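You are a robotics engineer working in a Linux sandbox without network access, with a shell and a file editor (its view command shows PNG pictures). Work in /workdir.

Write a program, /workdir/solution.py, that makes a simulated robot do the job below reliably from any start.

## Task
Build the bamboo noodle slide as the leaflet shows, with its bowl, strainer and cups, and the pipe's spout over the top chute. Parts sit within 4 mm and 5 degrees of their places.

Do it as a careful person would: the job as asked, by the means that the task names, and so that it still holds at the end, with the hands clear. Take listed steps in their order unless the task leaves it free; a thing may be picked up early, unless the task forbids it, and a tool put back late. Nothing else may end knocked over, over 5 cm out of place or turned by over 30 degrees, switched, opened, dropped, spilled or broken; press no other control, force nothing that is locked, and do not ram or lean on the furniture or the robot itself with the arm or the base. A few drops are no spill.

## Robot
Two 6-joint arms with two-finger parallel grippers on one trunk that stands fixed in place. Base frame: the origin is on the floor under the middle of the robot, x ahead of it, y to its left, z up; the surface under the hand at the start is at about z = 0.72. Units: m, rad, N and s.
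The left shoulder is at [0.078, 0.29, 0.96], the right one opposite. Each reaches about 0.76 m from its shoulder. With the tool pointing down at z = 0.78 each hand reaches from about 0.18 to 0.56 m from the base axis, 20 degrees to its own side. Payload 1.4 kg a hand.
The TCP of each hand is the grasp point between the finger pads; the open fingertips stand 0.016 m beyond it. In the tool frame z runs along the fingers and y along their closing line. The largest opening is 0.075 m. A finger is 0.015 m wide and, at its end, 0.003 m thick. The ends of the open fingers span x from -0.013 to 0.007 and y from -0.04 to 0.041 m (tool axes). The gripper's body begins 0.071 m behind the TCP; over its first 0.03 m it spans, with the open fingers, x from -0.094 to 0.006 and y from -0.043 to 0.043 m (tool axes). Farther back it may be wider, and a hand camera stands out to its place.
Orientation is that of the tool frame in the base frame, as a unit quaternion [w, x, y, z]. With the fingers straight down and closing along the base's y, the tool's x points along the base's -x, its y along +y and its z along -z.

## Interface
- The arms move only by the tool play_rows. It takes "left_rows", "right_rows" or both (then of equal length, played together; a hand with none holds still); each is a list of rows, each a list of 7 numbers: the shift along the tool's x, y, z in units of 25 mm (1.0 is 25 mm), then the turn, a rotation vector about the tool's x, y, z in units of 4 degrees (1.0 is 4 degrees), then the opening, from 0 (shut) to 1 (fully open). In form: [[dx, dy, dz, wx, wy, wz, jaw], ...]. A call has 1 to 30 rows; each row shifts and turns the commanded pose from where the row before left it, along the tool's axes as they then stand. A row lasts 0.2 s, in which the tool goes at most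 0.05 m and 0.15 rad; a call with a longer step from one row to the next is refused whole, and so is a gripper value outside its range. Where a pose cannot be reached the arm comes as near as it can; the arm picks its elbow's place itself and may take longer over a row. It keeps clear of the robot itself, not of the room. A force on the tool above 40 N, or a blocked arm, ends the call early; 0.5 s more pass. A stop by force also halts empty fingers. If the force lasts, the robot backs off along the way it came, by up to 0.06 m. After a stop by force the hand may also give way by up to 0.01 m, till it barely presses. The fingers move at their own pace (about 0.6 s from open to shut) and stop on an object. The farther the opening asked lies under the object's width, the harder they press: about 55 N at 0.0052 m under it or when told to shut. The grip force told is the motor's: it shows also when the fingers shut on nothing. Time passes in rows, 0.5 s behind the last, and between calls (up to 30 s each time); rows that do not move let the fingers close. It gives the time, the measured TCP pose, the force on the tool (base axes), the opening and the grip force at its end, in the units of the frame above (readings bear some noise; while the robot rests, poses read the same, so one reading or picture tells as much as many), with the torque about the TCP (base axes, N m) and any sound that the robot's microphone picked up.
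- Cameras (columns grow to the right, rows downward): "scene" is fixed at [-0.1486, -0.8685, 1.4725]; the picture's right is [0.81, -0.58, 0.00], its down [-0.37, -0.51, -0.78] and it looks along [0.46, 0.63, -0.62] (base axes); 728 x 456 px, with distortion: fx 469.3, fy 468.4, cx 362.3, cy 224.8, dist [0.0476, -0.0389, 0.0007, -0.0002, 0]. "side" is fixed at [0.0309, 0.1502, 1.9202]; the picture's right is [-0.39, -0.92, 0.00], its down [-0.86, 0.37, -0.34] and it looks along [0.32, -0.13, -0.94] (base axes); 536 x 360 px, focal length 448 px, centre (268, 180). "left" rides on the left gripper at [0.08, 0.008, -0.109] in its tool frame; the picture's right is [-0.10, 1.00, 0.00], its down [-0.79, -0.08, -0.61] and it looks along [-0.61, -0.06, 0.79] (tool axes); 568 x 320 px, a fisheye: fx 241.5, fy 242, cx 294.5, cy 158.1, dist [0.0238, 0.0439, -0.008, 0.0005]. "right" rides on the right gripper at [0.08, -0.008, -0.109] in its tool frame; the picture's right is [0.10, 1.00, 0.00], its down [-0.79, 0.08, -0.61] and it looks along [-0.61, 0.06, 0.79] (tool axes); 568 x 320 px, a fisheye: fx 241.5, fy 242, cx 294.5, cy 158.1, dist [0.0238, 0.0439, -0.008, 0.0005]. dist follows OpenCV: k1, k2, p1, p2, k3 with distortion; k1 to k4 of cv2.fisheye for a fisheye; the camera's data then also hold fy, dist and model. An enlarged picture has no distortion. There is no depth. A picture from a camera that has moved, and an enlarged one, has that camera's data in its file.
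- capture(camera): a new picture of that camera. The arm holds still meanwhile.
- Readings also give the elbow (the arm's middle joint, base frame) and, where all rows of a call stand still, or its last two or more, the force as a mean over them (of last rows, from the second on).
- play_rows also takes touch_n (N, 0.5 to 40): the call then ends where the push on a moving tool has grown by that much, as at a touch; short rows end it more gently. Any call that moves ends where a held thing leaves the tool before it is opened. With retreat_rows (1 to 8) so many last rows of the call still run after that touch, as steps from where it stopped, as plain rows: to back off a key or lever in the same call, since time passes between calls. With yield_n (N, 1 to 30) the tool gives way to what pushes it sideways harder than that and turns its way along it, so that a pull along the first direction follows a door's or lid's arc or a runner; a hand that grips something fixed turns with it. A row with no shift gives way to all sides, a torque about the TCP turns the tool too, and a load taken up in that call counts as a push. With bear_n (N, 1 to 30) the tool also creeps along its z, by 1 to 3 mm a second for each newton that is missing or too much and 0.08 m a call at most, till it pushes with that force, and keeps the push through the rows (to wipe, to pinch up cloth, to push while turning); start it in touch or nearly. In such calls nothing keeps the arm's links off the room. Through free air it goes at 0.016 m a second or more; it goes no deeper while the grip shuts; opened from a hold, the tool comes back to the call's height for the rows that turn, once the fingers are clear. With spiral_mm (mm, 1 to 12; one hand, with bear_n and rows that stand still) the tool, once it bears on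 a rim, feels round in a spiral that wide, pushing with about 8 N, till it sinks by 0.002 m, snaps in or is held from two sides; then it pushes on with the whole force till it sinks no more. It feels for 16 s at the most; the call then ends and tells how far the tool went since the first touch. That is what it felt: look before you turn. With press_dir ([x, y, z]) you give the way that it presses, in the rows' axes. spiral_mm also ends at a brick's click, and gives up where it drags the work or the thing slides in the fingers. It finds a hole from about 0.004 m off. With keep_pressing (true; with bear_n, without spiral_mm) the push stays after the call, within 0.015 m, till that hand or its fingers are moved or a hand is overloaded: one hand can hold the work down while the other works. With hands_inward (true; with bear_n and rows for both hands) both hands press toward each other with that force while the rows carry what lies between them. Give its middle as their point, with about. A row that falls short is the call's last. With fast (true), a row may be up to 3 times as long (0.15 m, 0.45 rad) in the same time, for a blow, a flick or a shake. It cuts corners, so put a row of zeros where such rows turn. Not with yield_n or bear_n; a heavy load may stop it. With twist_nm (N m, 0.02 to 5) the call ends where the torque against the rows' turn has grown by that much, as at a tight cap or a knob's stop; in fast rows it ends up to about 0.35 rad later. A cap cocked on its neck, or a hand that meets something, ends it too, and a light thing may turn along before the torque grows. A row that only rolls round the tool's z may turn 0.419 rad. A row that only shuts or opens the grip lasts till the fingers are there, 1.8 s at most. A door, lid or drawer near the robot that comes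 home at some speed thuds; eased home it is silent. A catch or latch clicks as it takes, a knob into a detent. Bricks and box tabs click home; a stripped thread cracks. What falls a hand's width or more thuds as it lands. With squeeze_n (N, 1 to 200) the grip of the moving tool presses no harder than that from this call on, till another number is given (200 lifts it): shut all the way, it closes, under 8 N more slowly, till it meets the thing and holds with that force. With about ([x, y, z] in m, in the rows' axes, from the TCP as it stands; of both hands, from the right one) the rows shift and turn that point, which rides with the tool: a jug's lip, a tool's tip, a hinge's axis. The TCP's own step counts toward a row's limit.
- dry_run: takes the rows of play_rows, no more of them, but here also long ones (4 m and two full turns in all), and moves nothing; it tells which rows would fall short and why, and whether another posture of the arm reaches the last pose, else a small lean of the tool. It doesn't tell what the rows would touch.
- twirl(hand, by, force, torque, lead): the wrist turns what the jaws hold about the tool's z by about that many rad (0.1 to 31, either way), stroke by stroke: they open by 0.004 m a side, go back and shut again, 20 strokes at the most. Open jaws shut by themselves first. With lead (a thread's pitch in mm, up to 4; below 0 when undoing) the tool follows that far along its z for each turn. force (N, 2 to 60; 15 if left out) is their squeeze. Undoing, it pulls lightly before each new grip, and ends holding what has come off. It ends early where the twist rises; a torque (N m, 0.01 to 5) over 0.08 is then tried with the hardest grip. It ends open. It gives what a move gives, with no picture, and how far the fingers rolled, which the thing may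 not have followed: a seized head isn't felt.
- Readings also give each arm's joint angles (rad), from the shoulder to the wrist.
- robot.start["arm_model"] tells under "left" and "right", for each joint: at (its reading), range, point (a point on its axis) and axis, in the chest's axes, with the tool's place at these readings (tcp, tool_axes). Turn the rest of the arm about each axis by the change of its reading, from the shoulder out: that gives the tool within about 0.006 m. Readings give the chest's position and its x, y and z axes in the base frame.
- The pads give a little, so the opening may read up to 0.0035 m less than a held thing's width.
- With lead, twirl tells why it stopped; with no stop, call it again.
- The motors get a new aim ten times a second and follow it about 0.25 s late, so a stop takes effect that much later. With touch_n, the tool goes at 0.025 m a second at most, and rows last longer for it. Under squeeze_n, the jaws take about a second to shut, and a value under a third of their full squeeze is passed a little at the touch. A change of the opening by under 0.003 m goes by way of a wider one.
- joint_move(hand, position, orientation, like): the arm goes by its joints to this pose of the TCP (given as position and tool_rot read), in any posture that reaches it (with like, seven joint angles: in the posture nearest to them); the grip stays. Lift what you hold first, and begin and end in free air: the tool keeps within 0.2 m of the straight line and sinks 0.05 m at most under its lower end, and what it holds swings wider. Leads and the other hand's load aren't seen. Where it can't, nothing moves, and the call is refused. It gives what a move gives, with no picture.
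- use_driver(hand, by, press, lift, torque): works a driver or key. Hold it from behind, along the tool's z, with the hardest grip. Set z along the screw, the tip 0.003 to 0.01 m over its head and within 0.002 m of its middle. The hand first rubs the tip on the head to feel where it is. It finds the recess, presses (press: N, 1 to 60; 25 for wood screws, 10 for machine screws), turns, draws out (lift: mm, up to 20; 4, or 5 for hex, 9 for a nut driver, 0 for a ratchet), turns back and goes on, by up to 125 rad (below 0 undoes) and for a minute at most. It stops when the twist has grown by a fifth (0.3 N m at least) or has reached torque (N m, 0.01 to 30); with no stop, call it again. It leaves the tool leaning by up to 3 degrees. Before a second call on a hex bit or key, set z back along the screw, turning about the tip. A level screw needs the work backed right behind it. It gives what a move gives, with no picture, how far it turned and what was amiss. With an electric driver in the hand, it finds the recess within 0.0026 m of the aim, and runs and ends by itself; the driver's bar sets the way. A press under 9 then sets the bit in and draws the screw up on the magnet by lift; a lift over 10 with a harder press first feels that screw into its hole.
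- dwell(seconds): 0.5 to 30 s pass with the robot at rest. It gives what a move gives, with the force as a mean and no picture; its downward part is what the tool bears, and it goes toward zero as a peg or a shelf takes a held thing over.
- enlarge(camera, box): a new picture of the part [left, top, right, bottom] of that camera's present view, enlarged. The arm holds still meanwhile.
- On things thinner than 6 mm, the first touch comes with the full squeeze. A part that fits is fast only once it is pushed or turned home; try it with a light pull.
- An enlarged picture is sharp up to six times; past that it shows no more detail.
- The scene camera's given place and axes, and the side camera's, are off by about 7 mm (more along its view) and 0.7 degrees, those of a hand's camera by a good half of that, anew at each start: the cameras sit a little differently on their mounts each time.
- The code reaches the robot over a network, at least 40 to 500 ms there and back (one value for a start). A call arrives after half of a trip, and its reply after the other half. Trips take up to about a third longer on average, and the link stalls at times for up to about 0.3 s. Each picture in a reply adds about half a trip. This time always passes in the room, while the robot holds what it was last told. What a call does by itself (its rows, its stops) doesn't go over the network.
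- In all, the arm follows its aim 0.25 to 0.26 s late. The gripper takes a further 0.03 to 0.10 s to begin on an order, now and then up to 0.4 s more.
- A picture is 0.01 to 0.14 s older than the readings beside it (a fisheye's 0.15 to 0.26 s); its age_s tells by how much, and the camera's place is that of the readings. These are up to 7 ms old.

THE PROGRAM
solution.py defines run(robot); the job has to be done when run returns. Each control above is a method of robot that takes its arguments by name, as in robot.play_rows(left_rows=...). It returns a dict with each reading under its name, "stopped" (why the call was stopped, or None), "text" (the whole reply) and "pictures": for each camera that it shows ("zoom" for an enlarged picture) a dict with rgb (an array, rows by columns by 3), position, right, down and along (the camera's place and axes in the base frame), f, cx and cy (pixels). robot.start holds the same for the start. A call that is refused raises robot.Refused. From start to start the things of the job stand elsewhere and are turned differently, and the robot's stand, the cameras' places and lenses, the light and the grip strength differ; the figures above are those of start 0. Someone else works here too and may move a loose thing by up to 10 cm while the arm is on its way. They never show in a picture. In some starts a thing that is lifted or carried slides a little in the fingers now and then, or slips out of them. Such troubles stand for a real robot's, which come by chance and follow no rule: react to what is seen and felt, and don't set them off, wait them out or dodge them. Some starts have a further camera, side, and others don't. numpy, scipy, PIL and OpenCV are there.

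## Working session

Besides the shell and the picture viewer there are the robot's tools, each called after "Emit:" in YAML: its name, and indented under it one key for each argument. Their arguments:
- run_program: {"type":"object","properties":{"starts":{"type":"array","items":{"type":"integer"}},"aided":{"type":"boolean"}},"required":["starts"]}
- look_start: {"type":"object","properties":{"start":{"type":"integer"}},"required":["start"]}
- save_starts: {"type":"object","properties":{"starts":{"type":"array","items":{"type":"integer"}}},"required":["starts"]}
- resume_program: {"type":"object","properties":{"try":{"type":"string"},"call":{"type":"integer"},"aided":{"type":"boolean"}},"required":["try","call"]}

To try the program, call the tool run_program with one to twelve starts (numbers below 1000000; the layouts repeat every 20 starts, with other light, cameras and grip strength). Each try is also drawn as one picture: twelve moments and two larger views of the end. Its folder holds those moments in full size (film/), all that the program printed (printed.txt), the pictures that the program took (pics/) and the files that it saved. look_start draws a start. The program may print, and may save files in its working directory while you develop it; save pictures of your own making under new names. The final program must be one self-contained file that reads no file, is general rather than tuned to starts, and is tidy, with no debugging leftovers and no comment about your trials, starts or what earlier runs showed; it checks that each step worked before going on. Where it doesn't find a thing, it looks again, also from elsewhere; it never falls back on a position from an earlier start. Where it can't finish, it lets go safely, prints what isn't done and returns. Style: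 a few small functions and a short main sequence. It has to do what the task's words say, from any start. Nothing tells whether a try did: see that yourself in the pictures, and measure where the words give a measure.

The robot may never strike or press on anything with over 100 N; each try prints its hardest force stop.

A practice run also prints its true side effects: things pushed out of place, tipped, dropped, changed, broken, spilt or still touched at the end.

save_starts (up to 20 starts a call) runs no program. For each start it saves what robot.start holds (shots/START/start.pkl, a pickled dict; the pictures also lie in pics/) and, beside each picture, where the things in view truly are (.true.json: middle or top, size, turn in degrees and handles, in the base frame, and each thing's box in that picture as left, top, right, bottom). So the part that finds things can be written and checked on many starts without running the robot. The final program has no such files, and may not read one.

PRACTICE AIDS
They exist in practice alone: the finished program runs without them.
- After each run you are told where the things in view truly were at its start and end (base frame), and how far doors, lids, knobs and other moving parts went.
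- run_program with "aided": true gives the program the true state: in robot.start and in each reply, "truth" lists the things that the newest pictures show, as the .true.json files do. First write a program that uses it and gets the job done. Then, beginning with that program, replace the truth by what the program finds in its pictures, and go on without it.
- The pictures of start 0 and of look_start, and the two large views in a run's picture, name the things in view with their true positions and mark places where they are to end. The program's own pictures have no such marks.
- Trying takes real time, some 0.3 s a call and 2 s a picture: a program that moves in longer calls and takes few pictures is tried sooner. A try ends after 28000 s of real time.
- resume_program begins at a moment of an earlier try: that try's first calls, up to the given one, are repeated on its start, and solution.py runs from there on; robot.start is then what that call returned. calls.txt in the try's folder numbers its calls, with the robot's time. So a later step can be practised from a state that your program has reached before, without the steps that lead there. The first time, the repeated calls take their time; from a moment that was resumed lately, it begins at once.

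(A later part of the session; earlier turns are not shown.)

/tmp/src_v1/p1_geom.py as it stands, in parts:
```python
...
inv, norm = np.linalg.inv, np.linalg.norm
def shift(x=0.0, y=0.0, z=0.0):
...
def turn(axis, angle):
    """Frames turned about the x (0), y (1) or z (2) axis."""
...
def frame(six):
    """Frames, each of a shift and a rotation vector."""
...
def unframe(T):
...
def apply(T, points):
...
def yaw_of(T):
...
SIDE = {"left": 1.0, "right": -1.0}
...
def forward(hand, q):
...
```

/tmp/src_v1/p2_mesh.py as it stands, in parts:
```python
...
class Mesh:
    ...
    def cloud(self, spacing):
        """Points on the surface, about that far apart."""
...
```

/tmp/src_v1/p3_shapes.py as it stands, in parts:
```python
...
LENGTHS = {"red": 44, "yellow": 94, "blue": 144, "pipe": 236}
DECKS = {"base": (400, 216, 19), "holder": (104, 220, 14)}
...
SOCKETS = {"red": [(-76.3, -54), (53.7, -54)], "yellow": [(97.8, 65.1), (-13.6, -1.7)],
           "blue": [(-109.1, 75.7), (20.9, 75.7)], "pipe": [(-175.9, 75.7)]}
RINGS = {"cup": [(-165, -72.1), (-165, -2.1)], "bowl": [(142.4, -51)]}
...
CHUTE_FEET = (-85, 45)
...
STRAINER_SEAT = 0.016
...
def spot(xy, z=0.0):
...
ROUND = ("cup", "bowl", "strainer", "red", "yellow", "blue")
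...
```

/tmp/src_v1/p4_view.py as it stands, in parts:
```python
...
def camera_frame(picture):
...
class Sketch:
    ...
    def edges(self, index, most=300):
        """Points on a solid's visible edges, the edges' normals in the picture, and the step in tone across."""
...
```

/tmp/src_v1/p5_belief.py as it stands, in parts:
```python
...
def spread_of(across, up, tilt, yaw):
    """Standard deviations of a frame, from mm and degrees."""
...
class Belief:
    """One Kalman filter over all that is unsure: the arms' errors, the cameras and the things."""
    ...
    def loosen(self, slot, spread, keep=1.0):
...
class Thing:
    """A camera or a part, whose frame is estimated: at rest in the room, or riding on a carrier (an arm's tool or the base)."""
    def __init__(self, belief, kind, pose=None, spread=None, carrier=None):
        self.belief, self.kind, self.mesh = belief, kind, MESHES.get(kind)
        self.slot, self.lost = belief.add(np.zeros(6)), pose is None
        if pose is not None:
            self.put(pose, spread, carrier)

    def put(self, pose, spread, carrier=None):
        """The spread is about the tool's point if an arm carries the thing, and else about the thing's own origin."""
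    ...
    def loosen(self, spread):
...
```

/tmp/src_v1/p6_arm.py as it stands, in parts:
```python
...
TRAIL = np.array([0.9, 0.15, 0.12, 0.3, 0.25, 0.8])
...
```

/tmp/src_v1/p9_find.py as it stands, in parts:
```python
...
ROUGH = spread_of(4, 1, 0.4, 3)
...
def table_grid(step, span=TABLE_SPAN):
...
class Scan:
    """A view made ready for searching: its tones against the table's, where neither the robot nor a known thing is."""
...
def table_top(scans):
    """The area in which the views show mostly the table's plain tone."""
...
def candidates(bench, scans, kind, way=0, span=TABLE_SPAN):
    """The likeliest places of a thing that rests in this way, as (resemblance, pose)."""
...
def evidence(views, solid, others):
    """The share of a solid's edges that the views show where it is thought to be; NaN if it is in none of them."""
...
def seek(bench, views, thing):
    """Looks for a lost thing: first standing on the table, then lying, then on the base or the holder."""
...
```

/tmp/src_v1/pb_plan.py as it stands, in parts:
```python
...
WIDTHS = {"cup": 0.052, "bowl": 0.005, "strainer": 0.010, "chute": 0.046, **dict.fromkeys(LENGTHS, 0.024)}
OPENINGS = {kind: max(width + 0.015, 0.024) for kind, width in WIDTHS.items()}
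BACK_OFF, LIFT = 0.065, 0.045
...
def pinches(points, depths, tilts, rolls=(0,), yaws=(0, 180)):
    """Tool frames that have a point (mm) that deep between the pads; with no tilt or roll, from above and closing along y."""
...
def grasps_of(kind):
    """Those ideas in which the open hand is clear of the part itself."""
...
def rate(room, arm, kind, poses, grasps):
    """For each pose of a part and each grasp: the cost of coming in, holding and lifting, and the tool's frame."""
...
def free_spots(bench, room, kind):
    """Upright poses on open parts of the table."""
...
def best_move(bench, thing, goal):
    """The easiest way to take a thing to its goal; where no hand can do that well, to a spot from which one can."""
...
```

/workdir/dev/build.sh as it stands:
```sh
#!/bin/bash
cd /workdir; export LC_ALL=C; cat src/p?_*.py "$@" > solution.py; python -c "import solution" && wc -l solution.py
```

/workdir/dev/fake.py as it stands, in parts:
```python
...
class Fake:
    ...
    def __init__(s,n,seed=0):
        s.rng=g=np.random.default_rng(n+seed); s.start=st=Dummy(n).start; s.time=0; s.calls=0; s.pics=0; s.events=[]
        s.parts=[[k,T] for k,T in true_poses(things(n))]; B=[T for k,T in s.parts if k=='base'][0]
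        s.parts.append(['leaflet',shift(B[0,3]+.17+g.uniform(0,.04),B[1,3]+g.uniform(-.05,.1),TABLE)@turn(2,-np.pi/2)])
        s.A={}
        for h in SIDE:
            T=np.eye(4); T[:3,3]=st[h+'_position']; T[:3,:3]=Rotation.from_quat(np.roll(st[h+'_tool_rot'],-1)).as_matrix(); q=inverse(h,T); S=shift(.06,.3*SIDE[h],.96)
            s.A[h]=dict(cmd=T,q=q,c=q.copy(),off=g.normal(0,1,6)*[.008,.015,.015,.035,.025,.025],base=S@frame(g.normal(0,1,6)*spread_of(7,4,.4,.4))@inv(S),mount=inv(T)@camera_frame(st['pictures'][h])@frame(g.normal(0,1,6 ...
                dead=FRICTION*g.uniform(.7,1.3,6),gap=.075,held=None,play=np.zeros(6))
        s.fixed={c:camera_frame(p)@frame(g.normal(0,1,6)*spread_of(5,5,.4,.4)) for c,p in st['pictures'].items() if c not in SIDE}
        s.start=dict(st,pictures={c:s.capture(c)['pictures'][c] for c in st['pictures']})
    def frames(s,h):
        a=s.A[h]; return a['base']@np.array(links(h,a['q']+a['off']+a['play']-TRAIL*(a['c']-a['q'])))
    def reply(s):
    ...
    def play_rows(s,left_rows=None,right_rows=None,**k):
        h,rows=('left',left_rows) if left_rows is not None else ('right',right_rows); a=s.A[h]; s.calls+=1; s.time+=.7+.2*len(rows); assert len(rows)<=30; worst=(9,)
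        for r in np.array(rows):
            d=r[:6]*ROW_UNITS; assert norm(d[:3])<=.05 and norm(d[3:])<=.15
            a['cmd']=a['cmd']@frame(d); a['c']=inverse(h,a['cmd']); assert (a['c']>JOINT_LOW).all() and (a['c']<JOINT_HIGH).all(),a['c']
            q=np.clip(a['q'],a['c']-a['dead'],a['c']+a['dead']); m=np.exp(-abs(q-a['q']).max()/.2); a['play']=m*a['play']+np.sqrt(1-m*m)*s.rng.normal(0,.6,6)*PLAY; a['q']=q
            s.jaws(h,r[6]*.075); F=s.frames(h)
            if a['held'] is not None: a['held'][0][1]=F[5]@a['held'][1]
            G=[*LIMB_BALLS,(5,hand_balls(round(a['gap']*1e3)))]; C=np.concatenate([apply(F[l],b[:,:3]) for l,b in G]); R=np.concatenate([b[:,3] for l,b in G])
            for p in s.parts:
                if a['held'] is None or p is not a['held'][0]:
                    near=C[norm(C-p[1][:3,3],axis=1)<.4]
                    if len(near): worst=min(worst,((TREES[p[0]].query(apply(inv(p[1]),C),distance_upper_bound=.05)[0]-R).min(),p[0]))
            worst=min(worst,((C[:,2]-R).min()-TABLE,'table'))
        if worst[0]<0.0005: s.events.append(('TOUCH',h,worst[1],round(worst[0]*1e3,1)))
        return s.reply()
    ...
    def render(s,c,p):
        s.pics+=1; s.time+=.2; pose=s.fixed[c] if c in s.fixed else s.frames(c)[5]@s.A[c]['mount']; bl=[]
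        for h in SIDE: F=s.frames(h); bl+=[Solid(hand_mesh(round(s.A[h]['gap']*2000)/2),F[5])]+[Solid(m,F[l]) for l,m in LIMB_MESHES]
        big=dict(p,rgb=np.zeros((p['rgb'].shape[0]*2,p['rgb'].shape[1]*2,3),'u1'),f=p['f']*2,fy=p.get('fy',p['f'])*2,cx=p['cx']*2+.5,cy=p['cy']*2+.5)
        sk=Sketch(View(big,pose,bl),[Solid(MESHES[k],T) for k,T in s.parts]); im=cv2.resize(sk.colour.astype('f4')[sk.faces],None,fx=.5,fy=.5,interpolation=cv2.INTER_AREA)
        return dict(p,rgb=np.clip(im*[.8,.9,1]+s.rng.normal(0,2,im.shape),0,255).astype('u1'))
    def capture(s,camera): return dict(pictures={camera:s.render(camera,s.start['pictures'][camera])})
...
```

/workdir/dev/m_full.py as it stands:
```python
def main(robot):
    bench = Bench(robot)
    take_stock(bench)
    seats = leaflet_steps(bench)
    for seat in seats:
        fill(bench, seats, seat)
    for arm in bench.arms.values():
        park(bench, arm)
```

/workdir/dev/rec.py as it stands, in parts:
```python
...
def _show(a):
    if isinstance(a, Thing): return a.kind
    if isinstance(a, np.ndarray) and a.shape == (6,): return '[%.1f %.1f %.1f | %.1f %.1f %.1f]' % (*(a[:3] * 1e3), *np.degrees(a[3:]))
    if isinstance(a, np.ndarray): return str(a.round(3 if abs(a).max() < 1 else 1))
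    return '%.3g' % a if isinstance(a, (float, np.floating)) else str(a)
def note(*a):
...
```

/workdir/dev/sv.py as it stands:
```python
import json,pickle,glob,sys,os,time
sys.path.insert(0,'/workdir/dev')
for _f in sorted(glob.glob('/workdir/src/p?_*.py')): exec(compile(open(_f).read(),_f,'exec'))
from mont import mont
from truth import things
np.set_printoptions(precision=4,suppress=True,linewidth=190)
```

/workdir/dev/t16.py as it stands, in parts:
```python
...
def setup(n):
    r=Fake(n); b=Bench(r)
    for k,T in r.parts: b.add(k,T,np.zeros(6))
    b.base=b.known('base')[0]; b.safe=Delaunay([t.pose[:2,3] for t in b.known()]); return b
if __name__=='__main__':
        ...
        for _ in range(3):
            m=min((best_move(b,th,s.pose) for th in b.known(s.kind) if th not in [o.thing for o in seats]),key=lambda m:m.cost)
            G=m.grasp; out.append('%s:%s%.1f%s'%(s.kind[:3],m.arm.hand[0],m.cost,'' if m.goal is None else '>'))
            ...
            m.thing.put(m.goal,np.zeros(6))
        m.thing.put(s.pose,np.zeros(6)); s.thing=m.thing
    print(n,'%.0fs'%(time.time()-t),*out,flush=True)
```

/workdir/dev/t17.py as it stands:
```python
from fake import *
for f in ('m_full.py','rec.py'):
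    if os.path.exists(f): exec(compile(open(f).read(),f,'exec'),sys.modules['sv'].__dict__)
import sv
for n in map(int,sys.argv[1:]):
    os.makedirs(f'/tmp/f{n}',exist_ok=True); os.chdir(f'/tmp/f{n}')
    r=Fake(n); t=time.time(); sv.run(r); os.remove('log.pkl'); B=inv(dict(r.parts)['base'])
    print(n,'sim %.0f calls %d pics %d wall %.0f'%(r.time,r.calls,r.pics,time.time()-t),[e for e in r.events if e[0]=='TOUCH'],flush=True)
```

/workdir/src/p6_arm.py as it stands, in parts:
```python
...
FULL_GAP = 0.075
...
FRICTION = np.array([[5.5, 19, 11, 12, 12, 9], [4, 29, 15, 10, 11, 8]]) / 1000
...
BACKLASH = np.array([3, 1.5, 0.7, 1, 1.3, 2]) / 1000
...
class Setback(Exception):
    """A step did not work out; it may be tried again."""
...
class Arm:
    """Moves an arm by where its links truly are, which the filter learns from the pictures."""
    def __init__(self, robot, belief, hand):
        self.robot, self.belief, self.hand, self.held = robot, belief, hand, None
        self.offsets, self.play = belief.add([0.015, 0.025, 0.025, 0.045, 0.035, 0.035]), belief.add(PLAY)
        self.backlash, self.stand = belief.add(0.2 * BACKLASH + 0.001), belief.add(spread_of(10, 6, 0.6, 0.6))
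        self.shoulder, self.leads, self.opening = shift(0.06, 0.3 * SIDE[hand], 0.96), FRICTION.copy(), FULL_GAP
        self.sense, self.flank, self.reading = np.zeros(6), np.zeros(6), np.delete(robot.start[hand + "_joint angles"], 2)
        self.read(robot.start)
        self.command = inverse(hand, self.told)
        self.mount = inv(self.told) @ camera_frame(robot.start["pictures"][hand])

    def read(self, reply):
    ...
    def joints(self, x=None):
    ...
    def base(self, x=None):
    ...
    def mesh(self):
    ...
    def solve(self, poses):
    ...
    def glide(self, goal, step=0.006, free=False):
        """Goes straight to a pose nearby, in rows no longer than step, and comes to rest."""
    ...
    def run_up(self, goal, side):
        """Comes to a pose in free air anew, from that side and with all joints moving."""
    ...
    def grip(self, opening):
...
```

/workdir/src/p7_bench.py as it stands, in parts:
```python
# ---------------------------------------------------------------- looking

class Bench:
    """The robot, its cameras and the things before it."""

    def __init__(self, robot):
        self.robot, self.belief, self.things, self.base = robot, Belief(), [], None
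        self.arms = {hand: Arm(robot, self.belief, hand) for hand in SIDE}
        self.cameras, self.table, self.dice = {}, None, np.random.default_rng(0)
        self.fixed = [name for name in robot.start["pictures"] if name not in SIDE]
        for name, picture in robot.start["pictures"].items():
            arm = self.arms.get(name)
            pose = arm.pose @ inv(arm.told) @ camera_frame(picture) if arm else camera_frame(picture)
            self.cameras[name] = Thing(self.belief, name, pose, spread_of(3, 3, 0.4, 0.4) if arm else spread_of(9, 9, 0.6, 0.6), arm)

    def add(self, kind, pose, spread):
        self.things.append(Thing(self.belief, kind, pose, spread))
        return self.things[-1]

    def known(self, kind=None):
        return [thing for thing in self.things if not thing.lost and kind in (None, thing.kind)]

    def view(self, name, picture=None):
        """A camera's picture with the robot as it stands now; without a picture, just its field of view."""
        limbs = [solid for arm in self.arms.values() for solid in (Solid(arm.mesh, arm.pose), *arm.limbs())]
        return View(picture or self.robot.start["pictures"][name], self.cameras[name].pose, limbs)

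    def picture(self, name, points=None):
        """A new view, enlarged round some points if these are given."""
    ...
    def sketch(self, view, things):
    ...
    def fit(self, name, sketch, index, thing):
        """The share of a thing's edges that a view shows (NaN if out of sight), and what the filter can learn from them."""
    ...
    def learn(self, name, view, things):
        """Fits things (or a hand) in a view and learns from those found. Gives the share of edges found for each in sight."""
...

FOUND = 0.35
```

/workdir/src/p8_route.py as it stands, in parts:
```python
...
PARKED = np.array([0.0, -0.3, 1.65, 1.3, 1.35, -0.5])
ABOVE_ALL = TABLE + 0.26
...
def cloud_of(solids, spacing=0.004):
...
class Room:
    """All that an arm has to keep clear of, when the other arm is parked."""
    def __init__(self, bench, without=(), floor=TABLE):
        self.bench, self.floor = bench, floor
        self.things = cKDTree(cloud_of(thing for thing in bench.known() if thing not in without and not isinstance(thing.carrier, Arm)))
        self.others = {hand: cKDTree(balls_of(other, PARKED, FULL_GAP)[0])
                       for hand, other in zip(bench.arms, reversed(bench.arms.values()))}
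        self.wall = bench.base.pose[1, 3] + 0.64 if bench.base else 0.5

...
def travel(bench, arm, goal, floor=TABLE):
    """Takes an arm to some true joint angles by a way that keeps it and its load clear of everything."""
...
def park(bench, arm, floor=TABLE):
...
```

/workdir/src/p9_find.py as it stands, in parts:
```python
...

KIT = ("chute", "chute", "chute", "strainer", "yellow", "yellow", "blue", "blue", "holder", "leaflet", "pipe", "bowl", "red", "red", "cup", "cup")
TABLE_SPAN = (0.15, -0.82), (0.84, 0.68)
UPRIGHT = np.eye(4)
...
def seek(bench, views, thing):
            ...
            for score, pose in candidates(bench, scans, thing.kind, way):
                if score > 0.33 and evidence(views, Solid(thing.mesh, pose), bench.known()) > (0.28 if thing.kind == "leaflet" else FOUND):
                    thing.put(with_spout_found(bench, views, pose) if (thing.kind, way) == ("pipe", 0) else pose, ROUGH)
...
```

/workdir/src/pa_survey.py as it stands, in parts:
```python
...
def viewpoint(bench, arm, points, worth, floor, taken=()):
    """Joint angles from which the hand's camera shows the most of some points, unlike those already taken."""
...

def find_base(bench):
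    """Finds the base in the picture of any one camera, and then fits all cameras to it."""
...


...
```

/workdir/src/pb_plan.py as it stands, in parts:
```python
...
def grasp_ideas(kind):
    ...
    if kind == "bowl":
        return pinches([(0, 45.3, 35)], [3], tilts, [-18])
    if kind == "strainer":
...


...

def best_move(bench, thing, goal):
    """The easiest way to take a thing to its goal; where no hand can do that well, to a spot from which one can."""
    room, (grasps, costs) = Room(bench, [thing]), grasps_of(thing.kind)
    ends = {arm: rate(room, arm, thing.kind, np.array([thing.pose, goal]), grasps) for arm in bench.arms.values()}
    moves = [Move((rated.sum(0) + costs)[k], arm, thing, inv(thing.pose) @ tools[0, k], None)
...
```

```bash
cd /workdir; python - <<'E'
p='/workdir/src/pa_survey.py'; s=open(p).read()
s=s[:s.index('def find_base')]+'''def find_base(bench, name, view):
    """Looks for the base in one camera's view."""
    for _, pose in candidates(bench, [Scan(view)], "base", span=((0.25, -0.45), (0.78, 0.35))):
        bench.base.put(pose, spread_of(25, 0, 0, 4))
        if bench.learn(name, view, [bench.base]).get(bench.base, 0) > FOUND:
            bench.base.lost = False
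            return


def glance(bench):
    """A view from each camera, fitted to the base, which is sought first if it is not where it was."""
    views = {name: bench.picture(name) for name in (*bench.fixed, *bench.arms)}
    for hand, arm in bench.arms.items():
        bench.learn(hand, views[hand], [arm])
    bench.base.lost = bench.base.lost or evidence(views.values(), bench.base, bench.known()[1:]) < GONE
    for name, view in views.items():
        if bench.base.lost:
            find_base(bench, name, view)
    for name, view in views.items():
        bench.learn(name, view, bench.known("base"))
    return list(views.values())


def survey(bench):
    """Shows the table to each hand's camera from a few places, which also tells the arms' errors."""
    views, cells = [], table_grid(0.05, ((0.2, -0.7), (0.72, 0.56)))
    points = np.r_[cells, cloud_of(bench.known("base"), 0.06)]
    worth = np.r_[np.ones(len(cells)), np.full(len(points) - len(cells), 0.8)]
    for hand, arm in bench.arms.items():
        taken = [PARKED]
        for _ in range(4):
            q, shown = viewpoint(bench, arm, points, worth, ABOVE_ALL, taken)
            travel(bench, arm, q, ABOVE_ALL)
            views.append(bench.picture(hand))
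            if bench.base.lost:
                find_base(bench, hand, views[-1])
            else:
                bench.learn(hand, views[-1], [bench.base])
            taken.append(q)
            worth[:len(cells)] *= 1 - 0.9 * shown[:len(cells)]
        park(bench, arm, ABOVE_ALL)
    return views


def take_stock(bench):
    """Makes sure of where everything is. What is missing is sought from here, then with the arms parked, then from all round."""
    for effort in range(2 if bench.table is None else 0, 4):
        for arm in bench.arms.values() if effort else ():
            park(bench, arm, ABOVE_ALL)
        views = glance(bench)
        if effort > 1:
            views += survey(bench)
        if bench.base.lost:
            continue
        bench.table = bench.table or table_top([Scan(view) for view in views])
        for thing in bench.things:
            if thing.anchor is not None and thing.kind not in ("base", "leaflet"):
                share = evidence(views, thing, [other for other in bench.known() if other is not thing])
                thing.lost = thing.lost if np.isnan(share) else share < (FOUND if thing.lost else GONE)
        for thing in bench.things:
            if thing.lost:
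                seek(bench, views, thing)
        bench.safe = bench.safe or Delaunay([*(thing.pose[:2, 3] for thing in bench.known()), *cloud_of([bench.base], 0.05)[1:, :2]])
        if not any(thing.lost for thing in bench.things if thing.kind in WIDTHS or effort == 2):
            return
    if bench.base.lost:
        raise Setback("the base is not in sight")


'''
open(p,'w').write(s)

p='/workdir/src/p7_bench.py'; s=open(p).read()
s=s.replace('''# ---------------------------------------------------------------- looking
''','''# ---------------------------------------------------------------- looking

KIT = ("base", "chute", "chute", "chute", "strainer", "yellow", "yellow", "blue", "blue", "holder", "leaflet",
       "pipe", "bowl", "red", "red", "cup", "cup")
# A thing is found where a view shows that share of its edges; it is gone where the views show less than the second.
FOUND, GONE = 0.35, 0.27

''')
s=s.replace('''

FOUND = 0.35

''','\n')
old=s[s.index('    def __init__(self, robot)'):s.index('        self.fixed =')]
s=s.replace(old,'''    def __init__(self, robot):
        self.robot, self.belief, self.dice = robot, Belief(), np.random.default_rng(0)
        self.arms = {hand: Arm(robot, self.belief, hand) for hand in SIDE}
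        self.things = [Thing(self.belief, kind) for kind in KIT]
        self.base, self.cameras, self.table, self.safe = self.things[0], {}, None, None
''')
old=s[s.index('    def add(self'):s.index('    def known')]
s=s.replace(old,'')
open(p,'w').write(s)

p='/workdir/src/p9_find.py'; s=open(p).read()
s=s.replace('''KIT = ("chute", "chute", "chute", "strainer", "yellow", "yellow", "blue", "blue", "holder", "leaflet", "pipe", "bowl", "red", "red", "cup", "cup")
''','')
s=s.replace('(0.28 if thing.kind == "leaflet" else FOUND)','(GONE if thing.kind == "leaflet" else FOUND)')
open(p,'w').write(s)

p='/workdir/src/p5_belief.py'; s=open(p).read()
s=s.replace("self.slot, self.lost = belief.add(np.zeros(6)), pose is None","self.slot, self.lost, self.anchor, self.carrier = belief.add(np.zeros(6)), pose is None, None, None")
open(p,'w').write(s)

p='/workdir/src/p8_route.py'; s=open(p).read()
s=s.replace("bench.base.pose[1, 3] + 0.64 if bench.base else 0.5","0.5 if bench.base.lost else bench.base.pose[1, 3] + 0.64")
open(p,'w').write(s)

p='/workdir/src/pb_plan.py'; s=open(p).read()
s=s.replace('pinches([(0, 45.3, 35)], [3], tilts, [-18])','pinches([(0, 45.3, 35)], [3], tilts, [-8])')
s=s.replace('''def best_move(bench, thing, goal):
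    """The easiest way to take a thing to its goal; where no hand can do that well, to a spot from which one can."""
    room, (grasps, costs) = Room(bench, [thing]), grasps_of(thing.kind)
''','''def best_move(bench, thing, goal, variety=0):
    """The easiest way to take a thing to its goal; where no hand can do that well, to a spot from which one can."""
    room, (grasps, costs) = Room(bench, [thing]), grasps_of(thing.kind)
    costs = costs + bench.dice.uniform(0, variety, len(costs))
''')
open(p,'w').write(s)
E
cat > src/pc_hand.py <<'E'
# ---------------------------------------------------------------- picking and placing

# How far a part sinks into its seat from where it may first touch it, and how far aside it may then be.
DEPTHS = {"cup": 0.005, "bowl": 0.005, "strainer": 0.008, "chute": 0.0115, **dict.fromkeys(LENGTHS, 0.016)}
AIMS = {"cup": 0.001, "bowl": 0.0008, "strainer": 0.0015, "chute": 0.0015, **dict.fromkeys(LENGTHS, 0.0014)}
# How much farther the hand is sent, to press it home; the strainer is let go just above the bowl's rim.
PRESSES = {"cup": 0.002, "bowl": 0.002, "strainer": -0.002, "chute": 0.003, **dict.fromkeys(LENGTHS, 0.003)}
IN_HAND = {kind: np.r_[np.full(3, 0.002), np.radians([5, 4, 8] if kind in ("bowl", "strainer") else [2, 4, 3])] for kind in WIDTHS}
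NUDGE = spread_of(1, 0, 0, 0.25)


def misfit(thing, goal):
    """A thing's shift and turn from a goal; a round thing's turn about its own axis does not count."""
    off = inv(goal) @ thing.pose
    return unframe(off @ turn(2, -yaw_of(off)) if thing.kind in ROUND else off)


def aside(thing, goal):
    """How far a thing's feet are beside their places."""
    feet = np.outer(CHUTE_FEET if thing.kind == "chute" else [0], X) / 1000
    return norm((apply(thing.pose, feet) - apply(goal, feet))[:, :2], axis=1).max()


def sits(thing, goal, high=0.003):
    """Whether a thing is in its place, and all the way down."""
    off, points = misfit(thing, goal), thing.mesh.cloud(0.01)
    return aside(thing, goal) < 0.004 and norm(off[3:]) < np.radians(4.5) and (apply(frame(off), points) - points)[:, 2].max() < high


def look(bench, arm, things, enlarged=False):
    """Learns from the hand's camera and, if asked, from the others, enlarged on the last thing. Gives each thing's best share."""
    best = collections.defaultdict(float, bench.learn(arm.hand, bench.picture(arm.hand), things))
    points = np.concatenate([apply(things[-1].pose @ shift(dx, dy, dz), things[-1].mesh.cloud(0.02))
                             for dx, dy, dz in itertools.product((-0.04, 0.04), (-0.04, 0.04), (-0.04, 0.01))])
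    for name in bench.cameras if enlarged or best[things[-1]] < FOUND else ():
        if name != arm.hand and len(bench.sketch(bench.view(name), things[-1:]).edges(0)[0]) > 12:
            for thing, share in bench.learn(name, bench.picture(name, points), things).items():
                best[thing] = max(share, best[thing])
    return best


def find_in_hand(bench, arm):
    """Finds how the part sits between the fingers, where it may have slid."""
    thing, view = arm.held, bench.picture(arm.hand)
    spread, held, tries = IN_HAND[thing.kind], inv(arm.pose) @ thing.pose, []
    for slide in [np.zeros(6), *bench.dice.normal(0, spread * [2, 1, 2, 1, 2.5, 1], (40, 6))]:
        thing.put(arm.pose @ frame(slide) @ held, spread, arm)
        share = np.nan_to_num(bench.fit(arm.hand, bench.sketch(view, [thing]), 0, thing)[0])
        tries.append((share - 0.015 * norm(slide / spread), thing.pose))
        if tries[0][0] > 0.62:
            break
    thing.put(max(tries, key=lambda one: one[0])[1], spread, arm)
    note("in hand", thing, len(tries), tries[0][0], max(t[0] for t in tries))
    if bench.learn(arm.hand, view, [thing]).get(thing, 0) < FOUND and look(bench, arm, [thing])[thing] < FOUND:
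        thing.put(arm.pose @ held, spread, arm)
        raise Setback(f"the {thing.kind} does not show in the hand")
    note("slid", unframe(inv(arm.pose) @ thing.pose @ inv(held)))


def pick(bench, arm, thing, grasp):
    arm.grip(OPENINGS[thing.kind])
    travel(bench, arm, arm.solve(thing.pose @ grasp @ shift(z=-BACK_OFF)))
    for tries in range(4):
        if look(bench, arm, [thing])[thing] < FOUND:
            raise Setback(f"the {thing.kind} is not where it was")
        near = thing.pose @ grasp @ shift(z=-0.028)
        if not tries:
            arm.glide(near, 0.01, free=True)
        elif norm((inv(near) @ arm.pose)[:2, 3]) > 0.002 and tries < 3:
            arm.run_up(near, -near[:3, 2])
        else:
            break
    arm.glide(thing.pose @ grasp, free=True)
    note("at grasp", unframe(inv(thing.pose @ grasp) @ arm.pose))
    arm.grip(0)
    if abs(arm.gap - WIDTHS[thing.kind]) > min(0.006, 0.7 * WIDTHS[thing.kind]):
        raise Setback(f"the {thing.kind} was not caught")
    arm.held, arm.origin = thing, thing.pose
    thing.put(thing.pose, IN_HAND[thing.kind], arm)
    note("gap", arm.gap)
    arm.glide(shift(z=0.02) @ arm.pose, 0.004)
    arm.glide(shift(z=LIFT - 0.02) @ arm.pose, 0.01, free=True)
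    find_in_hand(bench, arm)


def tool_for(arm, goal, height):
    """The tool's frame that has the held part this high over a goal; a round part stays turned as it is."""
    spin = turn(2, yaw_of(inv(goal) @ arm.held.pose) if arm.held.kind in ROUND else 0)
    return shift(z=height) @ goal @ spin @ inv(arm.held.pose) @ arm.pose


def carry(bench, arm, goals):
    """Takes the held part over the easiest of some goals, and gives that one."""
    costs, tools = rate(Room(bench), arm, arm.held.kind, shift(z=0.006) @ goals, (inv(arm.held.pose) @ arm.pose)[None])
    if not np.isfinite(costs).any():
        raise Setback(f"the {arm.held.kind} sits badly in the hand")
    travel(bench, arm, arm.solve(shift(z=LIFT - 0.006) @ tools[costs.argmin(), 0]))
    return goals[costs.argmin()]


def withdraw(arm, opening):
    arm.grip(opening)
    arm.glide(arm.pose @ shift(z=-0.025), 0.005)
    arm.glide(arm.pose @ shift(z=0.025 - BACK_OFF), 0.012)


def release(bench, arm, goal, carrier=None):
    thing, arm.held = arm.held, None
    thing.put(goal @ turn(2, yaw_of(inv(goal) @ thing.pose)), spread_of(2, 2, 2, 2), carrier)
    withdraw(arm, OPENINGS[thing.kind])
    if look(bench, arm, [*(bench.landmarks() if carrier else ()), thing], enlarged=bool(carrier))[thing] < FOUND:
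        raise Setback(f"the {thing.kind} did not stay where it was put")
    note("released", thing, misfit(thing, goal))


def set_down(bench, arm, goals):
    """Puts the held part on the table, to be taken anew."""
    goal = carry(bench, arm, goals)
    with contextlib.suppress(Setback):
        find_in_hand(bench, arm)
    arm.glide(tool_for(arm, goal, 0.012), free=True)
    arm.glide(tool_for(arm, goal, -0.003), 0.003)
    release(bench, arm, goal)


def aim(bench, arm, seat):
    """Holds the part just over its seat, by what the cameras show."""
    thing, height = arm.held, DEPTHS[seat.kind] + 0.006
    arm.glide(tool_for(arm, seat.pose, height + 0.004), free=True)
    shares = look(bench, arm, [*bench.landmarks(), thing], enlarged=True)
    if min(shares[thing], shares[bench.base]) < FOUND:
        raise Setback(f"the {seat.kind} or the base is not where it should be")
    note("hover", thing, misfit(thing, seat.pose))
    for tries in range(6):
        off = misfit(thing, seat.pose)
        if aside(thing, seat.pose) < AIMS[seat.kind] * (1 + tries / 8) and norm(off[3:]) < np.radians(1.5) and off[2] < height + 0.008:
            return
        arm.run_up(tool_for(arm, seat.pose, height), Z)
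        look(bench, arm, [*bench.landmarks(), thing])
        note("ran up", thing, misfit(thing, seat.pose), arm.leads[0] * 1e3 + 0j, arm.leads[1] * 1e3 + 0j)


def lower(bench, arm, seat):
    """Sinks the part into its seat, by stages so as not to lean on a rim that it has missed. Gives whether it is home."""
    thing, press = arm.held, PRESSES[seat.kind]
    for height in DEPTHS[seat.kind] / 2 - 0.002, -press:
        arm.glide(shift(z=height - misfit(thing, seat.pose)[2]) @ arm.pose, 0.002)
        note("lowered", thing, height, misfit(thing, seat.pose), arm.force)
        if misfit(thing, seat.pose)[2] > height + 0.006:
            break
    thing.loosen(IN_HAND[seat.kind] / 2)
    bench.base.loosen(NUDGE)
    seen = look(bench, arm, [*bench.landmarks(), thing], enlarged=True)[thing] > FOUND
    note("seen down", thing, misfit(thing, seat.pose))
    return seen and sits(thing, seat.pose, 0.003 + max(-2 * press, 0))


def insert(bench, arm, seat):
    """Puts the held part into its seat."""
    thing = arm.held
    carry(bench, arm, seat.pose[None])
    for _ in range(4):
        bench.base.loosen(NUDGE)
        find_in_hand(bench, arm)
        aim(bench, arm, seat)
        if lower(bench, arm, seat):
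            break
        arm.glide(shift(z=DEPTHS[seat.kind] + 0.015 - misfit(thing, seat.pose)[2]) @ arm.pose, 0.004)
    else:
        raise Setback(f"the {seat.kind} does not go into its seat")
    release(bench, arm, seat.pose, bench.base)
    if not sits(thing, seat.pose):
        raise Setback(f"the {seat.kind} does not sit right")
    if seat.kind in LENGTHS:
        thing.put(seat.pose @ turn(2, yaw_of(inv(seat.pose) @ thing.pose)), spread_of(0.3, 0.2, 0.2, 1), bench.base)


E
cat > src/pd_job.py <<'E'
# ---------------------------------------------------------------- the job

class Seat:
    """Where a part belongs on the base."""

    def __init__(self, bench, kind, name, offset):
        self.bench, self.kind, self.name, self.offset = bench, kind, name, offset

    @property
    def pose(self):
        return self.bench.base.pose @ self.offset

    @property
    def thing(self):
        """The part that is in the seat, or nearly."""
        return next((thing for thing in self.bench.known(self.kind) if norm(misfit(thing, self.pose)[:3]) < 0.03), None)

    @property
    def filled(self):
        return not self.bench.base.lost and self.thing is not None and sits(self.thing, self.pose)


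def leaflet_steps(bench):
    """The seats, in the leaflet's order."""
    deck = DECKS["base"][2]
    seats = [Seat(bench, kind, f"a {kind}", spot(xy, deck)) for kind in ("cup", "bowl") for xy in RINGS[kind]]
    seats.append(Seat(bench, "strainer", "the strainer", seats[-1].offset @ shift(z=STRAINER_SEAT)))
    for colour in "red", "yellow", "blue":
        a, b = np.array(SOCKETS[colour])
        chute = spot((a + b) / 2, deck + LENGTHS[colour]) @ turn(2, np.arctan2(*(b - a)[::-1])) @ spot((-np.mean(CHUTE_FEET), 0))
        seats += [*(Seat(bench, colour, f"a {colour} post", spot(xy, deck)) for xy in (a, b)),
                  Seat(bench, "chute", f"the chute on the {colour} posts", chute)]
    return [*seats, Seat(bench, "pipe", "the pipe", spot(SOCKETS["pipe"][0], deck))]


def fill(bench, seats, seat, variety):
    """Takes a part to a seat, or as far as a spot on the table from which it can get there."""
    placed = [other.thing for other in seats]
    things = [seat.thing] if seat.thing else [thing for thing in bench.known(seat.kind) if thing not in placed]
    goal = shift(z=max(-2 * PRESSES[seat.kind], 0)) @ seat.pose
    move = min((best_move(bench, thing, goal, variety) for thing in things), key=lambda move: move.cost, default=None)
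    if move is None or np.isinf(move.cost):
        raise Setback(f"no hand can bring {seat.name}")
    note("move", move.thing, move.arm.hand, move.cost, unframe(move.grasp), move.goal is None)
    for arm in bench.arms.values():
        if arm is not move.arm:
            park(bench, arm)
    pick(bench, move.arm, move.thing, move.grasp)
    if move.goal is None:
        insert(bench, move.arm, seat)
    else:
        set_down(bench, move.arm, move.goal[None])


def empty_hands(bench):
    """Sets down what a hand still holds, and takes note of what it has lost."""
    for arm in bench.arms.values():
        thing = arm.held
        if thing and arm.opening == 0:
            arm.grip(0)
        if thing and arm.gap > 0.4 * WIDTHS[thing.kind]:
            arm.glide(shift(z=0.025) @ arm.pose, 0.004)
            spots = free_spots(bench, Room(bench), thing.kind)
            try:
                set_down(bench, arm, spots)
            finally:
                if arm.held:
                    set_down(bench, arm, arm.origin[None])
        elif thing:
            arm.held, thing.lost = None, True
            thing.put(arm.origin, ROUGH)
        if arm.opening == 0:
            withdraw(arm, min(arm.gap + 0.018, FULL_GAP))


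def inspect(bench, seats):
    """Looks the finished slide over, with the hands clear of it."""
    for arm in bench.arms.values():
        park(bench, arm)
    things, points = [seat.thing for seat in seats], cloud_of([seat.thing for seat in seats], 0.03)[1:]
    for thing in things:
        thing.loosen(spread_of(1, 1, 0.7, 0.7))
    views = {name: bench.picture(name, points) for name in bench.cameras}
    for name, view in views.items():
        bench.learn(name, view, [bench.base, *things])
    for seat, thing in zip(seats, things):
        share = evidence(views.values(), thing, [other for other in bench.known() if other is not thing])
        note("final", thing, share, misfit(thing, seat.pose))
        if share < GONE or not seat.filled:
            raise Setback(f"{seat.name} is out of place")


def build(bench, seats):
    """Fills the seats in their order; after a setback, it takes stock and goes on from the first that is not right."""
    setbacks = collections.Counter()
    while max(setbacks.values(), default=0) < 5:
        try:
            empty_hands(bench)
            take_stock(bench)
            for seat in seats:
                for _ in range(4):
                    if not seat.filled:
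                        fill(bench, seats, seat, 0.5 * setbacks[sum(other.filled for other in seats)])
                if not seat.filled:
                    raise Setback(f"{seat.name} was only moved about")
            return inspect(bench, seats)
        except Setback as reason:
            print("Setback:", reason)
            note("SETBACK", reason)
            setbacks[sum(seat.filled for seat in seats)] += 1


def main(robot):
    bench = Bench(robot)
    seats = leaflet_steps(bench)
    with contextlib.suppress(Setback):
        for arm in bench.arms.values():
            arm.travel([arm.joints() - [0, 0.25, 0, 0, 0, 0], PARKED])
    build(bench, seats)
    with contextlib.suppress(Setback):
        empty_hands(bench)
        for arm in bench.arms.values():
            park(bench, arm)
    missing = [seat.name for seat in seats if not seat.filled]
    print("Not in place: " + ", ".join(missing) if missing else "The slide is built.")


E
python - <<'E'
p='/workdir/src/p7_bench.py'; s=open(p).read()
s=s.replace('''    def view(self, name''','''    def landmarks(self):
        """The base and the posts in it."""
        return [self.base, *(thing for thing in self.known() if thing.kind in LENGTHS and thing.carrier is self.base)]

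    def view(self, name''')
open(p,'w').write(s)
p='/workdir/src/p6_arm.py'; s=open(p).read()
s=s.replace("self.robot, self.belief, self.hand, self.held = robot, belief, hand, None","self.robot, self.belief, self.hand, self.held, self.origin = robot, belief, hand, None, None")
open(p,'w').write(s)
p='/workdir/dev/rec.py'; s=open(p).read()
s=s.replace("    if isinstance(a, np.ndarray) and a.shape == (6,)","    if isinstance(a, np.ndarray) and a.dtype == complex: return str(a.real.round().astype(int))\n    if isinstance(a, np.ndarray) and a.shape == (6,)")
open(p,'w').write(s)
p='/workdir/dev/fake.py'; s=open(p).read()
s=s.replace("dead=FRICTION*g.uniform(.7,1.3,6)","dead=FRICTION*g.uniform(.7,1.3,6),link=q.copy()")
s=s.replace("a['q']+a['off']+a['play']-TRAIL*(a['c']-a['q'])","a['link']+a['off']+a['play']")
s=s.replace("q=np.clip(a['q'],a['c']-a['dead'],a['c']+a['dead']);","dd=a['dead']*s.rng.uniform(.9,1.1,6); q=np.where((a['c']-a['q']>dd[0]+.002)|(a['q']-a['c']>dd[1]+.002),np.clip(a['q'],a['c']-dd[0],a['c']+dd[1]),a['q']); a['link']=np.clip(a['link'],q-BACKLASH,q+BACKLASH);")
s=s.replace("mount=inv(T)@camera_frame(st['pictures'][h])@frame","nominal=inv(T)@camera_frame(st['pictures'][h]),mount=inv(T)@camera_frame(st['pictures'][h])@frame")
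s=s.replace("        return dict(p,rgb=np.clip","        if c in SIDE: C=forward(c,s.A[c]['q'])@s.A[c]['nominal']; p=dict(p,position=C[:3,3],right=C[:3,0],down=C[:3,1],along=C[:3,2])\n        return dict(p,rgb=np.clip")
open(p,'w').write(s)
p='/workdir/dev/t16.py'; s=open(p).read()
s=s.replace("    for k,T in r.parts: b.add(k,T,np.zeros(6))\n","    for k,T in r.parts: t=next(t for t in b.things if t.lost and t.kind==k); t.put(T,np.zeros(6)); t.lost=False\n")
s=s.replace("m.thing.put(s.pose,np.zeros(6)); s.thing=m.thing","m.thing.put(s.pose,np.zeros(6))")
s=s.replace("best_move(b,th,s.pose)","best_move(b,th,shift(z=max(-2*PRESSES[s.kind],0))@s.pose)")
open(p,'w').write(s)
E
: > dev/m_full.py; cd dev; OMP_NUM_THREADS=1 timeout 560 python t17.py 2; grep -v " see " /tmp/f2/notes.txt | tail -50 | cut -c1-170
```

```text
Setback: the bowl was not caught
Setback: the bowl was not caught
Setback: the bowl was not caught
Setback: the bowl was not caught
Setback: the bowl was not caught
Not in place: a bowl, the strainer, a red post, a red post, the chute on the red posts, a yellow post, a yellow post, the chute on the yellow posts, a blue post, a blue post, the chute on the blue posts, the pipe
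2 sim 246 calls 87 pics 67 wall 98 []
28 63s move cup left 1.43 [2.3 1.3 44.0 | 173.9 46.6 0.0] True
34 75s at grasp [0.0 0.8 -0.7 | -0.1 0.0 -0.1]
35 76s gap 0.0518
38 80s in hand cup 1 0.957 0.957
38 80s slid [-0.3 0.8 0.6 | 0.0 -0.0 -0.5]
40 83s in hand cup 1 0.942 0.942
40 83s slid [-0.1 -0.0 0.2 | 0.0 0.0 -0.4]
42 86s hover cup [-0.8 -1.9 16.1 | 0.0 -0.1 0.0]
44 90s ran up cup [-0.2 -0.0 10.9 | -0.1 0.0 -0.0] [ 6 19 14 13 12  9] [ 4 29 17 11 10  9]
45 93s lowered cup 0.0005 [-0.4 -0.2 0.0 | -0.1 0.1 -0.0] [0 0 0]
46 94s lowered cup -0.002 [-0.4 -0.3 -1.7 | -0.1 0.1 0.0] [0 0 0]
47 94s seen down cup [-1.0 0.1 -1.6 | -0.1 0.1 -0.0]
53 101s released cup [-0.4 -0.4 -1.5 | 0.1 -0.0 -0.0]
53 101s move cup right 1.53 [-0.9 1.5 43.4 | 83.3 144.3 -11.0] True
60 117s at grasp [0.2 -0.1 -0.0 | 0.0 0.0 -0.2]
61 118s gap 0.052
64 123s in hand cup 1 0.959 0.959
64 123s slid [-0.5 -0.1 0.7 | 0.2 -0.1 -0.1]
66 128s in hand cup 1 0.953 0.953
66 128s slid [-0.2 0.0 0.4 | 0.0 0.1 0.2]
69 131s hover cup [2.3 -0.7 15.3 | -0.0 -0.3 -0.0]
71 135s ran up cup [-1.4 -0.2 11.1 | 0.0 0.2 0.0] [ 6 17 11 11 12  9] [ 4 29 15  9 10  7]
73 138s ran up cup [-0.2 0.1 10.8 | 0.0 0.0 -0.0] [ 6 17 11 11 12  9] [ 4 29 15  8 10  7]
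74 141s lowered cup 0.0005 [-0.0 -0.6 -0.4 | -0.2 0.0 -0.0] [0 0 0]
75 143s lowered cup -0.002 [-0.3 -0.8 -2.1 | -0.2 0.1 0.0] [0 0 0]
77 143s seen down cup [-1.1 -0.3 -1.8 | -0.2 0.3 0.0]
83 149s released cup [-1.2 -0.8 -1.4 | -0.0 -0.1 -0.0]
83 149s move bowl right 1.43 [-21.6 40.3 38.0 | 166.4 44.6 3.1] True
89 162s at grasp [0.6 -0.9 0.5 | 0.2 0.1 -0.0]
90 163s SETBACK the bowl was not caught
97 169s move bowl right 1.57 [-2.1 45.7 37.5 | -1.5 164.6 -11.5] True
103 182s at grasp [0.9 0.5 0.2 | -0.1 0.2 0.1]
104 183s SETBACK the bowl was not caught
111 189s move bowl right 1.54 [-21.6 40.3 38.0 | 166.4 44.6 3.1] True
117 202s at grasp [-0.5 0.0 -0.6 | -0.0 0.0 0.1]
118 203s SETBACK the bowl was not caught
125 209s move bowl right 1.62 [-38.1 25.1 36.9 | 136.0 75.2 -30.6] True
131 219s at grasp [-0.3 0.1 -0.4 | -0.0 0.0 -0.1]
132 219s SETBACK the bowl was not caught
139 225s move bowl right 1.5 [-38.1 25.1 36.9 | 136.0 75.2 -30.6] True
145 233s at grasp [-0.1 -0.2 -0.4 | -0.0 0.1 -0.0]
146 234s SETBACK the bowl was not caught
```

```bash
cd /workdir; python - <<'E'
p='/workdir/src/pc_hand.py'; s=open(p).read()
s=s.replace("if abs(arm.gap - WIDTHS[thing.kind]) > min(0.006, 0.7 * WIDTHS[thing.kind]):","if arm.gap < EMPTY or abs(arm.gap - WIDTHS[thing.kind]) > 0.007:")
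s=s.replace("NUDGE = spread_of(1, 0, 0, 0.25)\n","NUDGE = spread_of(1, 0, 0, 0.25)\nEMPTY = 0.0015\n")
open(p,'w').write(s)
p='/workdir/src/pd_job.py'; s=open(p).read()
s=s.replace("arm.gap > 0.4 * WIDTHS[thing.kind]","arm.gap > EMPTY")
open(p,'w').write(s)
E
cd dev; OMP_NUM_THREADS=1 timeout 570 python t17.py 2; grep -v " see " /tmp/f2/notes.txt | grep -E "SETB|final|Error|move|released|line" | cut -c1-170
```

```text
The slide is built.
2 sim 726 calls 246 pics 226 wall 185 []
28 63s move cup left 1.43 [2.3 1.3 44.0 | 173.9 46.6 0.0] True
53 101s released cup [-0.4 -0.4 -1.5 | 0.1 -0.0 -0.0]
53 101s move cup right 1.53 [-0.9 1.5 43.4 | 83.3 144.3 -11.0] True
83 149s released cup [-1.2 -0.8 -1.4 | -0.0 -0.1 -0.0]
83 149s move bowl right 1.43 [-21.6 40.3 38.0 | 166.4 44.6 3.1] True
119 199s released bowl [-0.6 -1.8 -3.1 | 0.0 0.0 0.0]
119 199s move strainer right 2.24 [-44.0 -11.9 40.5 | 108.1 140.8 4.9] True
150 240s released strainer [-1.3 -0.5 2.3 | -0.0 -0.0 0.0]
150 240s move red right 1.77 [1.1 1.1 39.0 | 166.3 68.9 0.0] True
176 284s released red [0.9 -1.5 -4.6 | 0.2 -0.1 -0.0]
176 284s move red right 1.79 [-0.5 -0.9 39.3 | 83.3 -144.3 11.0] True
201 321s released red [-0.3 -0.2 -3.7 | -0.0 -0.1 -0.0]
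201 321s move chute right 1.56 [-17.9 0.0 48.2 | 173.9 -0.0 -46.6] True
232 363s released chute [0.2 0.9 -2.4 | -0.1 -0.0 0.1]
232 363s move yellow right 1.56 [0.0 -0.4 89.5 | 110.4 -110.4 29.6] True
264 413s released yellow [0.3 0.7 -2.2 | -0.0 -0.2 0.0]
264 413s move yellow right 1.59 [-2.2 1.3 87.3 | 35.2 131.2 -14.6] True
292 455s released yellow [-0.6 0.5 -2.7 | 0.0 -0.1 -0.0]
292 455s move chute left 1.94 [22.0 0.0 44.2 | 166.3 -0.0 -68.9] True
323 497s released chute [0.8 1.3 -3.3 | -0.1 0.1 -0.3]
323 497s move blue right 1.5 [-1.2 2.1 137.9 | 76.4 132.3 -20.5] True
351 540s released blue [-1.5 0.9 -1.1 | 0.0 -0.1 0.0]
351 540s move blue right 1.5 [-2.3 0.6 137.9 | 19.6 148.9 -5.3] True
380 583s released blue [0.5 -0.2 -3.3 | 0.0 0.1 -0.0]
380 583s move chute left 3.16 [-19.6 2.1 44.6 | 14.6 131.2 35.2] True
411 626s released chute [0.9 1.0 -2.7 | -0.1 -0.0 0.1]
411 626s move pipe right 5.97 [-1.8 1.5 150.0 | 36.5 100.2 -28.0] False
431 668s released pipe [-0.3 -0.6 -0.9 | 0.4 0.2 0.2]
431 668s move pipe left 2.11 [0.4 0.0 153.5 | 173.9 0.0 46.6] True
463 719s released pipe [-1.1 -0.6 -2.6 | 0.0 0.0 -0.4]
468 725s final cup 0.973 [-0.7 -0.3 -1.1 | -0.1 -0.1 -0.0]
468 725s final cup 0.973 [-1.3 -0.6 -1.2 | -0.2 0.1 -0.0]
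468 725s final bowl 0.96 [-0.4 -2.0 -2.6 | 0.2 -0.1 0.0]
468 725s final strainer 0.926 [-1.4 -0.7 2.8 | -0.0 -0.0 -0.0]
468 725s final red 0.874 [0.5 -1.5 -3.8 | 0.5 -0.0 -0.0]
468 725s final red 0.909 [-0.1 -0.2 -3.2 | 0.3 -0.3 -0.0]
468 725s final chute 0.971 [0.4 0.7 -2.0 | -0.1 -0.1 0.1]
468 725s final yellow 0.919 [0.1 0.5 -1.9 | -0.0 0.1 0.0]
468 725s final yellow 0.802 [0.1 0.3 -1.6 | 0.1 0.0 -0.0]
468 725s final chute 0.991 [0.6 1.5 -3.0 | 0.0 0.0 -0.3]
468 725s final blue 0.927 [-1.4 1.1 -0.9 | 0.0 -0.0 0.0]
468 725s final blue 0.925 [0.6 0.0 -3.2 | 0.1 0.1 -0.0]
468 725s final chute 0.98 [1.0 1.1 -2.8 | 0.0 -0.1 0.1]
468 725s final pipe 0.942 [-1.0 -0.5 -2.6 | 0.0 0.0 -0.4]
```

```bash
cd /workdir; dev/build.sh dev/rec.py; rm -rf __pycache__; cd dev; (OMP_NUM_THREADS=1 nohup python t16.py 0 1 2 3 4 5 6 7 8 9 10 11 12 13 14 15 16 17 18 19 > /tmp/t16.txt 2>&1 &)
```

```text
1587 solution.py
```

Emit:
run_program:
  starts: [1]
  aided: true

```text
start 1: the program ran to its end; ended at 1792 s after 989 calls; force stops 0; side effects: slide tall1 is still touched; picture: runs/012_start1/film.png
truly, at the start (base frame, m): noodle slide base middle [0.505, -0.087, 0.737], turned -93.0 degrees; short red banded post middle [0.513, -0.462, 0.748], turned -29.0 degrees; short red banded post middle [0.641, -0.422, 0.762], turned -160.0 degrees; bamboo chute middle [0.515, 0.169, 0.748], turned -178.0 degrees; medium yellow banded post middle [0.511, -0.341, 0.787], turned -91.0 degrees; medium yellow banded post middle [0.51, -0.399, 0.787], turned -91.0 degrees; bamboo chute middle [0.431, 0.249, 0.748], turned 0.0 degrees; tall blue banded post middle [0.568, -0.342, 0.812], turned -91.0 degrees; tall blue banded post middle [0.568, -0.4,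 0.812], turned -91.0 degrees; bamboo chute middle [0.58, 0.367, 0.748], turned -15.0 degrees; bamboo water pipe middle [0.649, -0.343, 0.852], turned -1.0 degrees; blue drip bowl middle [0.369, -0.618, 0.741], turned 35.0 degrees; woven strainer middle [0.34, -0.377, 0.737], turned -90.0 degrees; white dipping cup middle [0.314, -0.236, 0.745], turned 55.0 degrees; white dipping cup middle [0.326, 0.003, 0.745], turned -123.0 degrees; cane holder middle [0.539, -0.37, 0.734], turned -91.0 degrees
truly, at the end (base frame, m): noodle slide base middle [0.505, -0.087, 0.737], turned -93.0 degrees; short red banded post middle [0.454, -0.007, 0.766], turned -123.0 degrees; short red banded post middle [0.447, -0.137, 0.766], turned 105.0 degrees; bamboo chute middle [0.524, -0.112, 0.86], turned 118.0 degrees; medium yellow banded post middle [0.564, -0.187, 0.791], turned 67.0 degrees; medium yellow banded post middle [0.503, -0.072, 0.791], turned -88.0 degrees; bamboo chute middle [0.431, 0.249, 0.748], turned 0.0 degrees; tall blue banded post middle [0.348, -0.33, 0.798], turned 22.0 degrees; tall blue banded post middle [0.584, 0.028, 0.841], turned -69.0 degrees; bamboo chute middle [0.449, -0.092, 0.81], turned -93.0 degrees; bamboo water pipe middle [0.649, -0.342, 0.852], turned 0.0 degrees; blue drip bowl middle [0.445, -0.226, 0.759], turned 88.0 degrees; woven strainer middle [0.447, -0.225, 0.771], turned 40.0 degrees; white dipping cup middle [0.51, 0.08, 0.763], turned 118.0 degrees; white dipping cup middle [0.44, 0.082, 0.763], turned -94.0 degrees; leaflet middle [0.776, -0.025, 0.853], turned -95.0 degrees
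Setback: the yellow does not go into its seat
Setback: the blue does not go into its seat
Setback: the blue does not go into its seat
Setback: the blue does not go into its seat
solution.py:411: RuntimeWarning: invalid value encountered in cast
  corners = np.round(np.clip(corners, -3e4, 3e4) * 8).astype(np.int32)
Setback: the blue or the base is not where it should be
  r = _umath_linalg.det(a, signature=signature)
alg/_linalg.py", line 1862, in svd
    u, s, vh = gufunc(a, signature=signature)
               ~~~~~~^^^^^^^^^^^^^^^^^^^^^^^^
    raise LinAlgError("SVD did not converge")
numpy.linalg.LinAlgError: SVD did not converge
```

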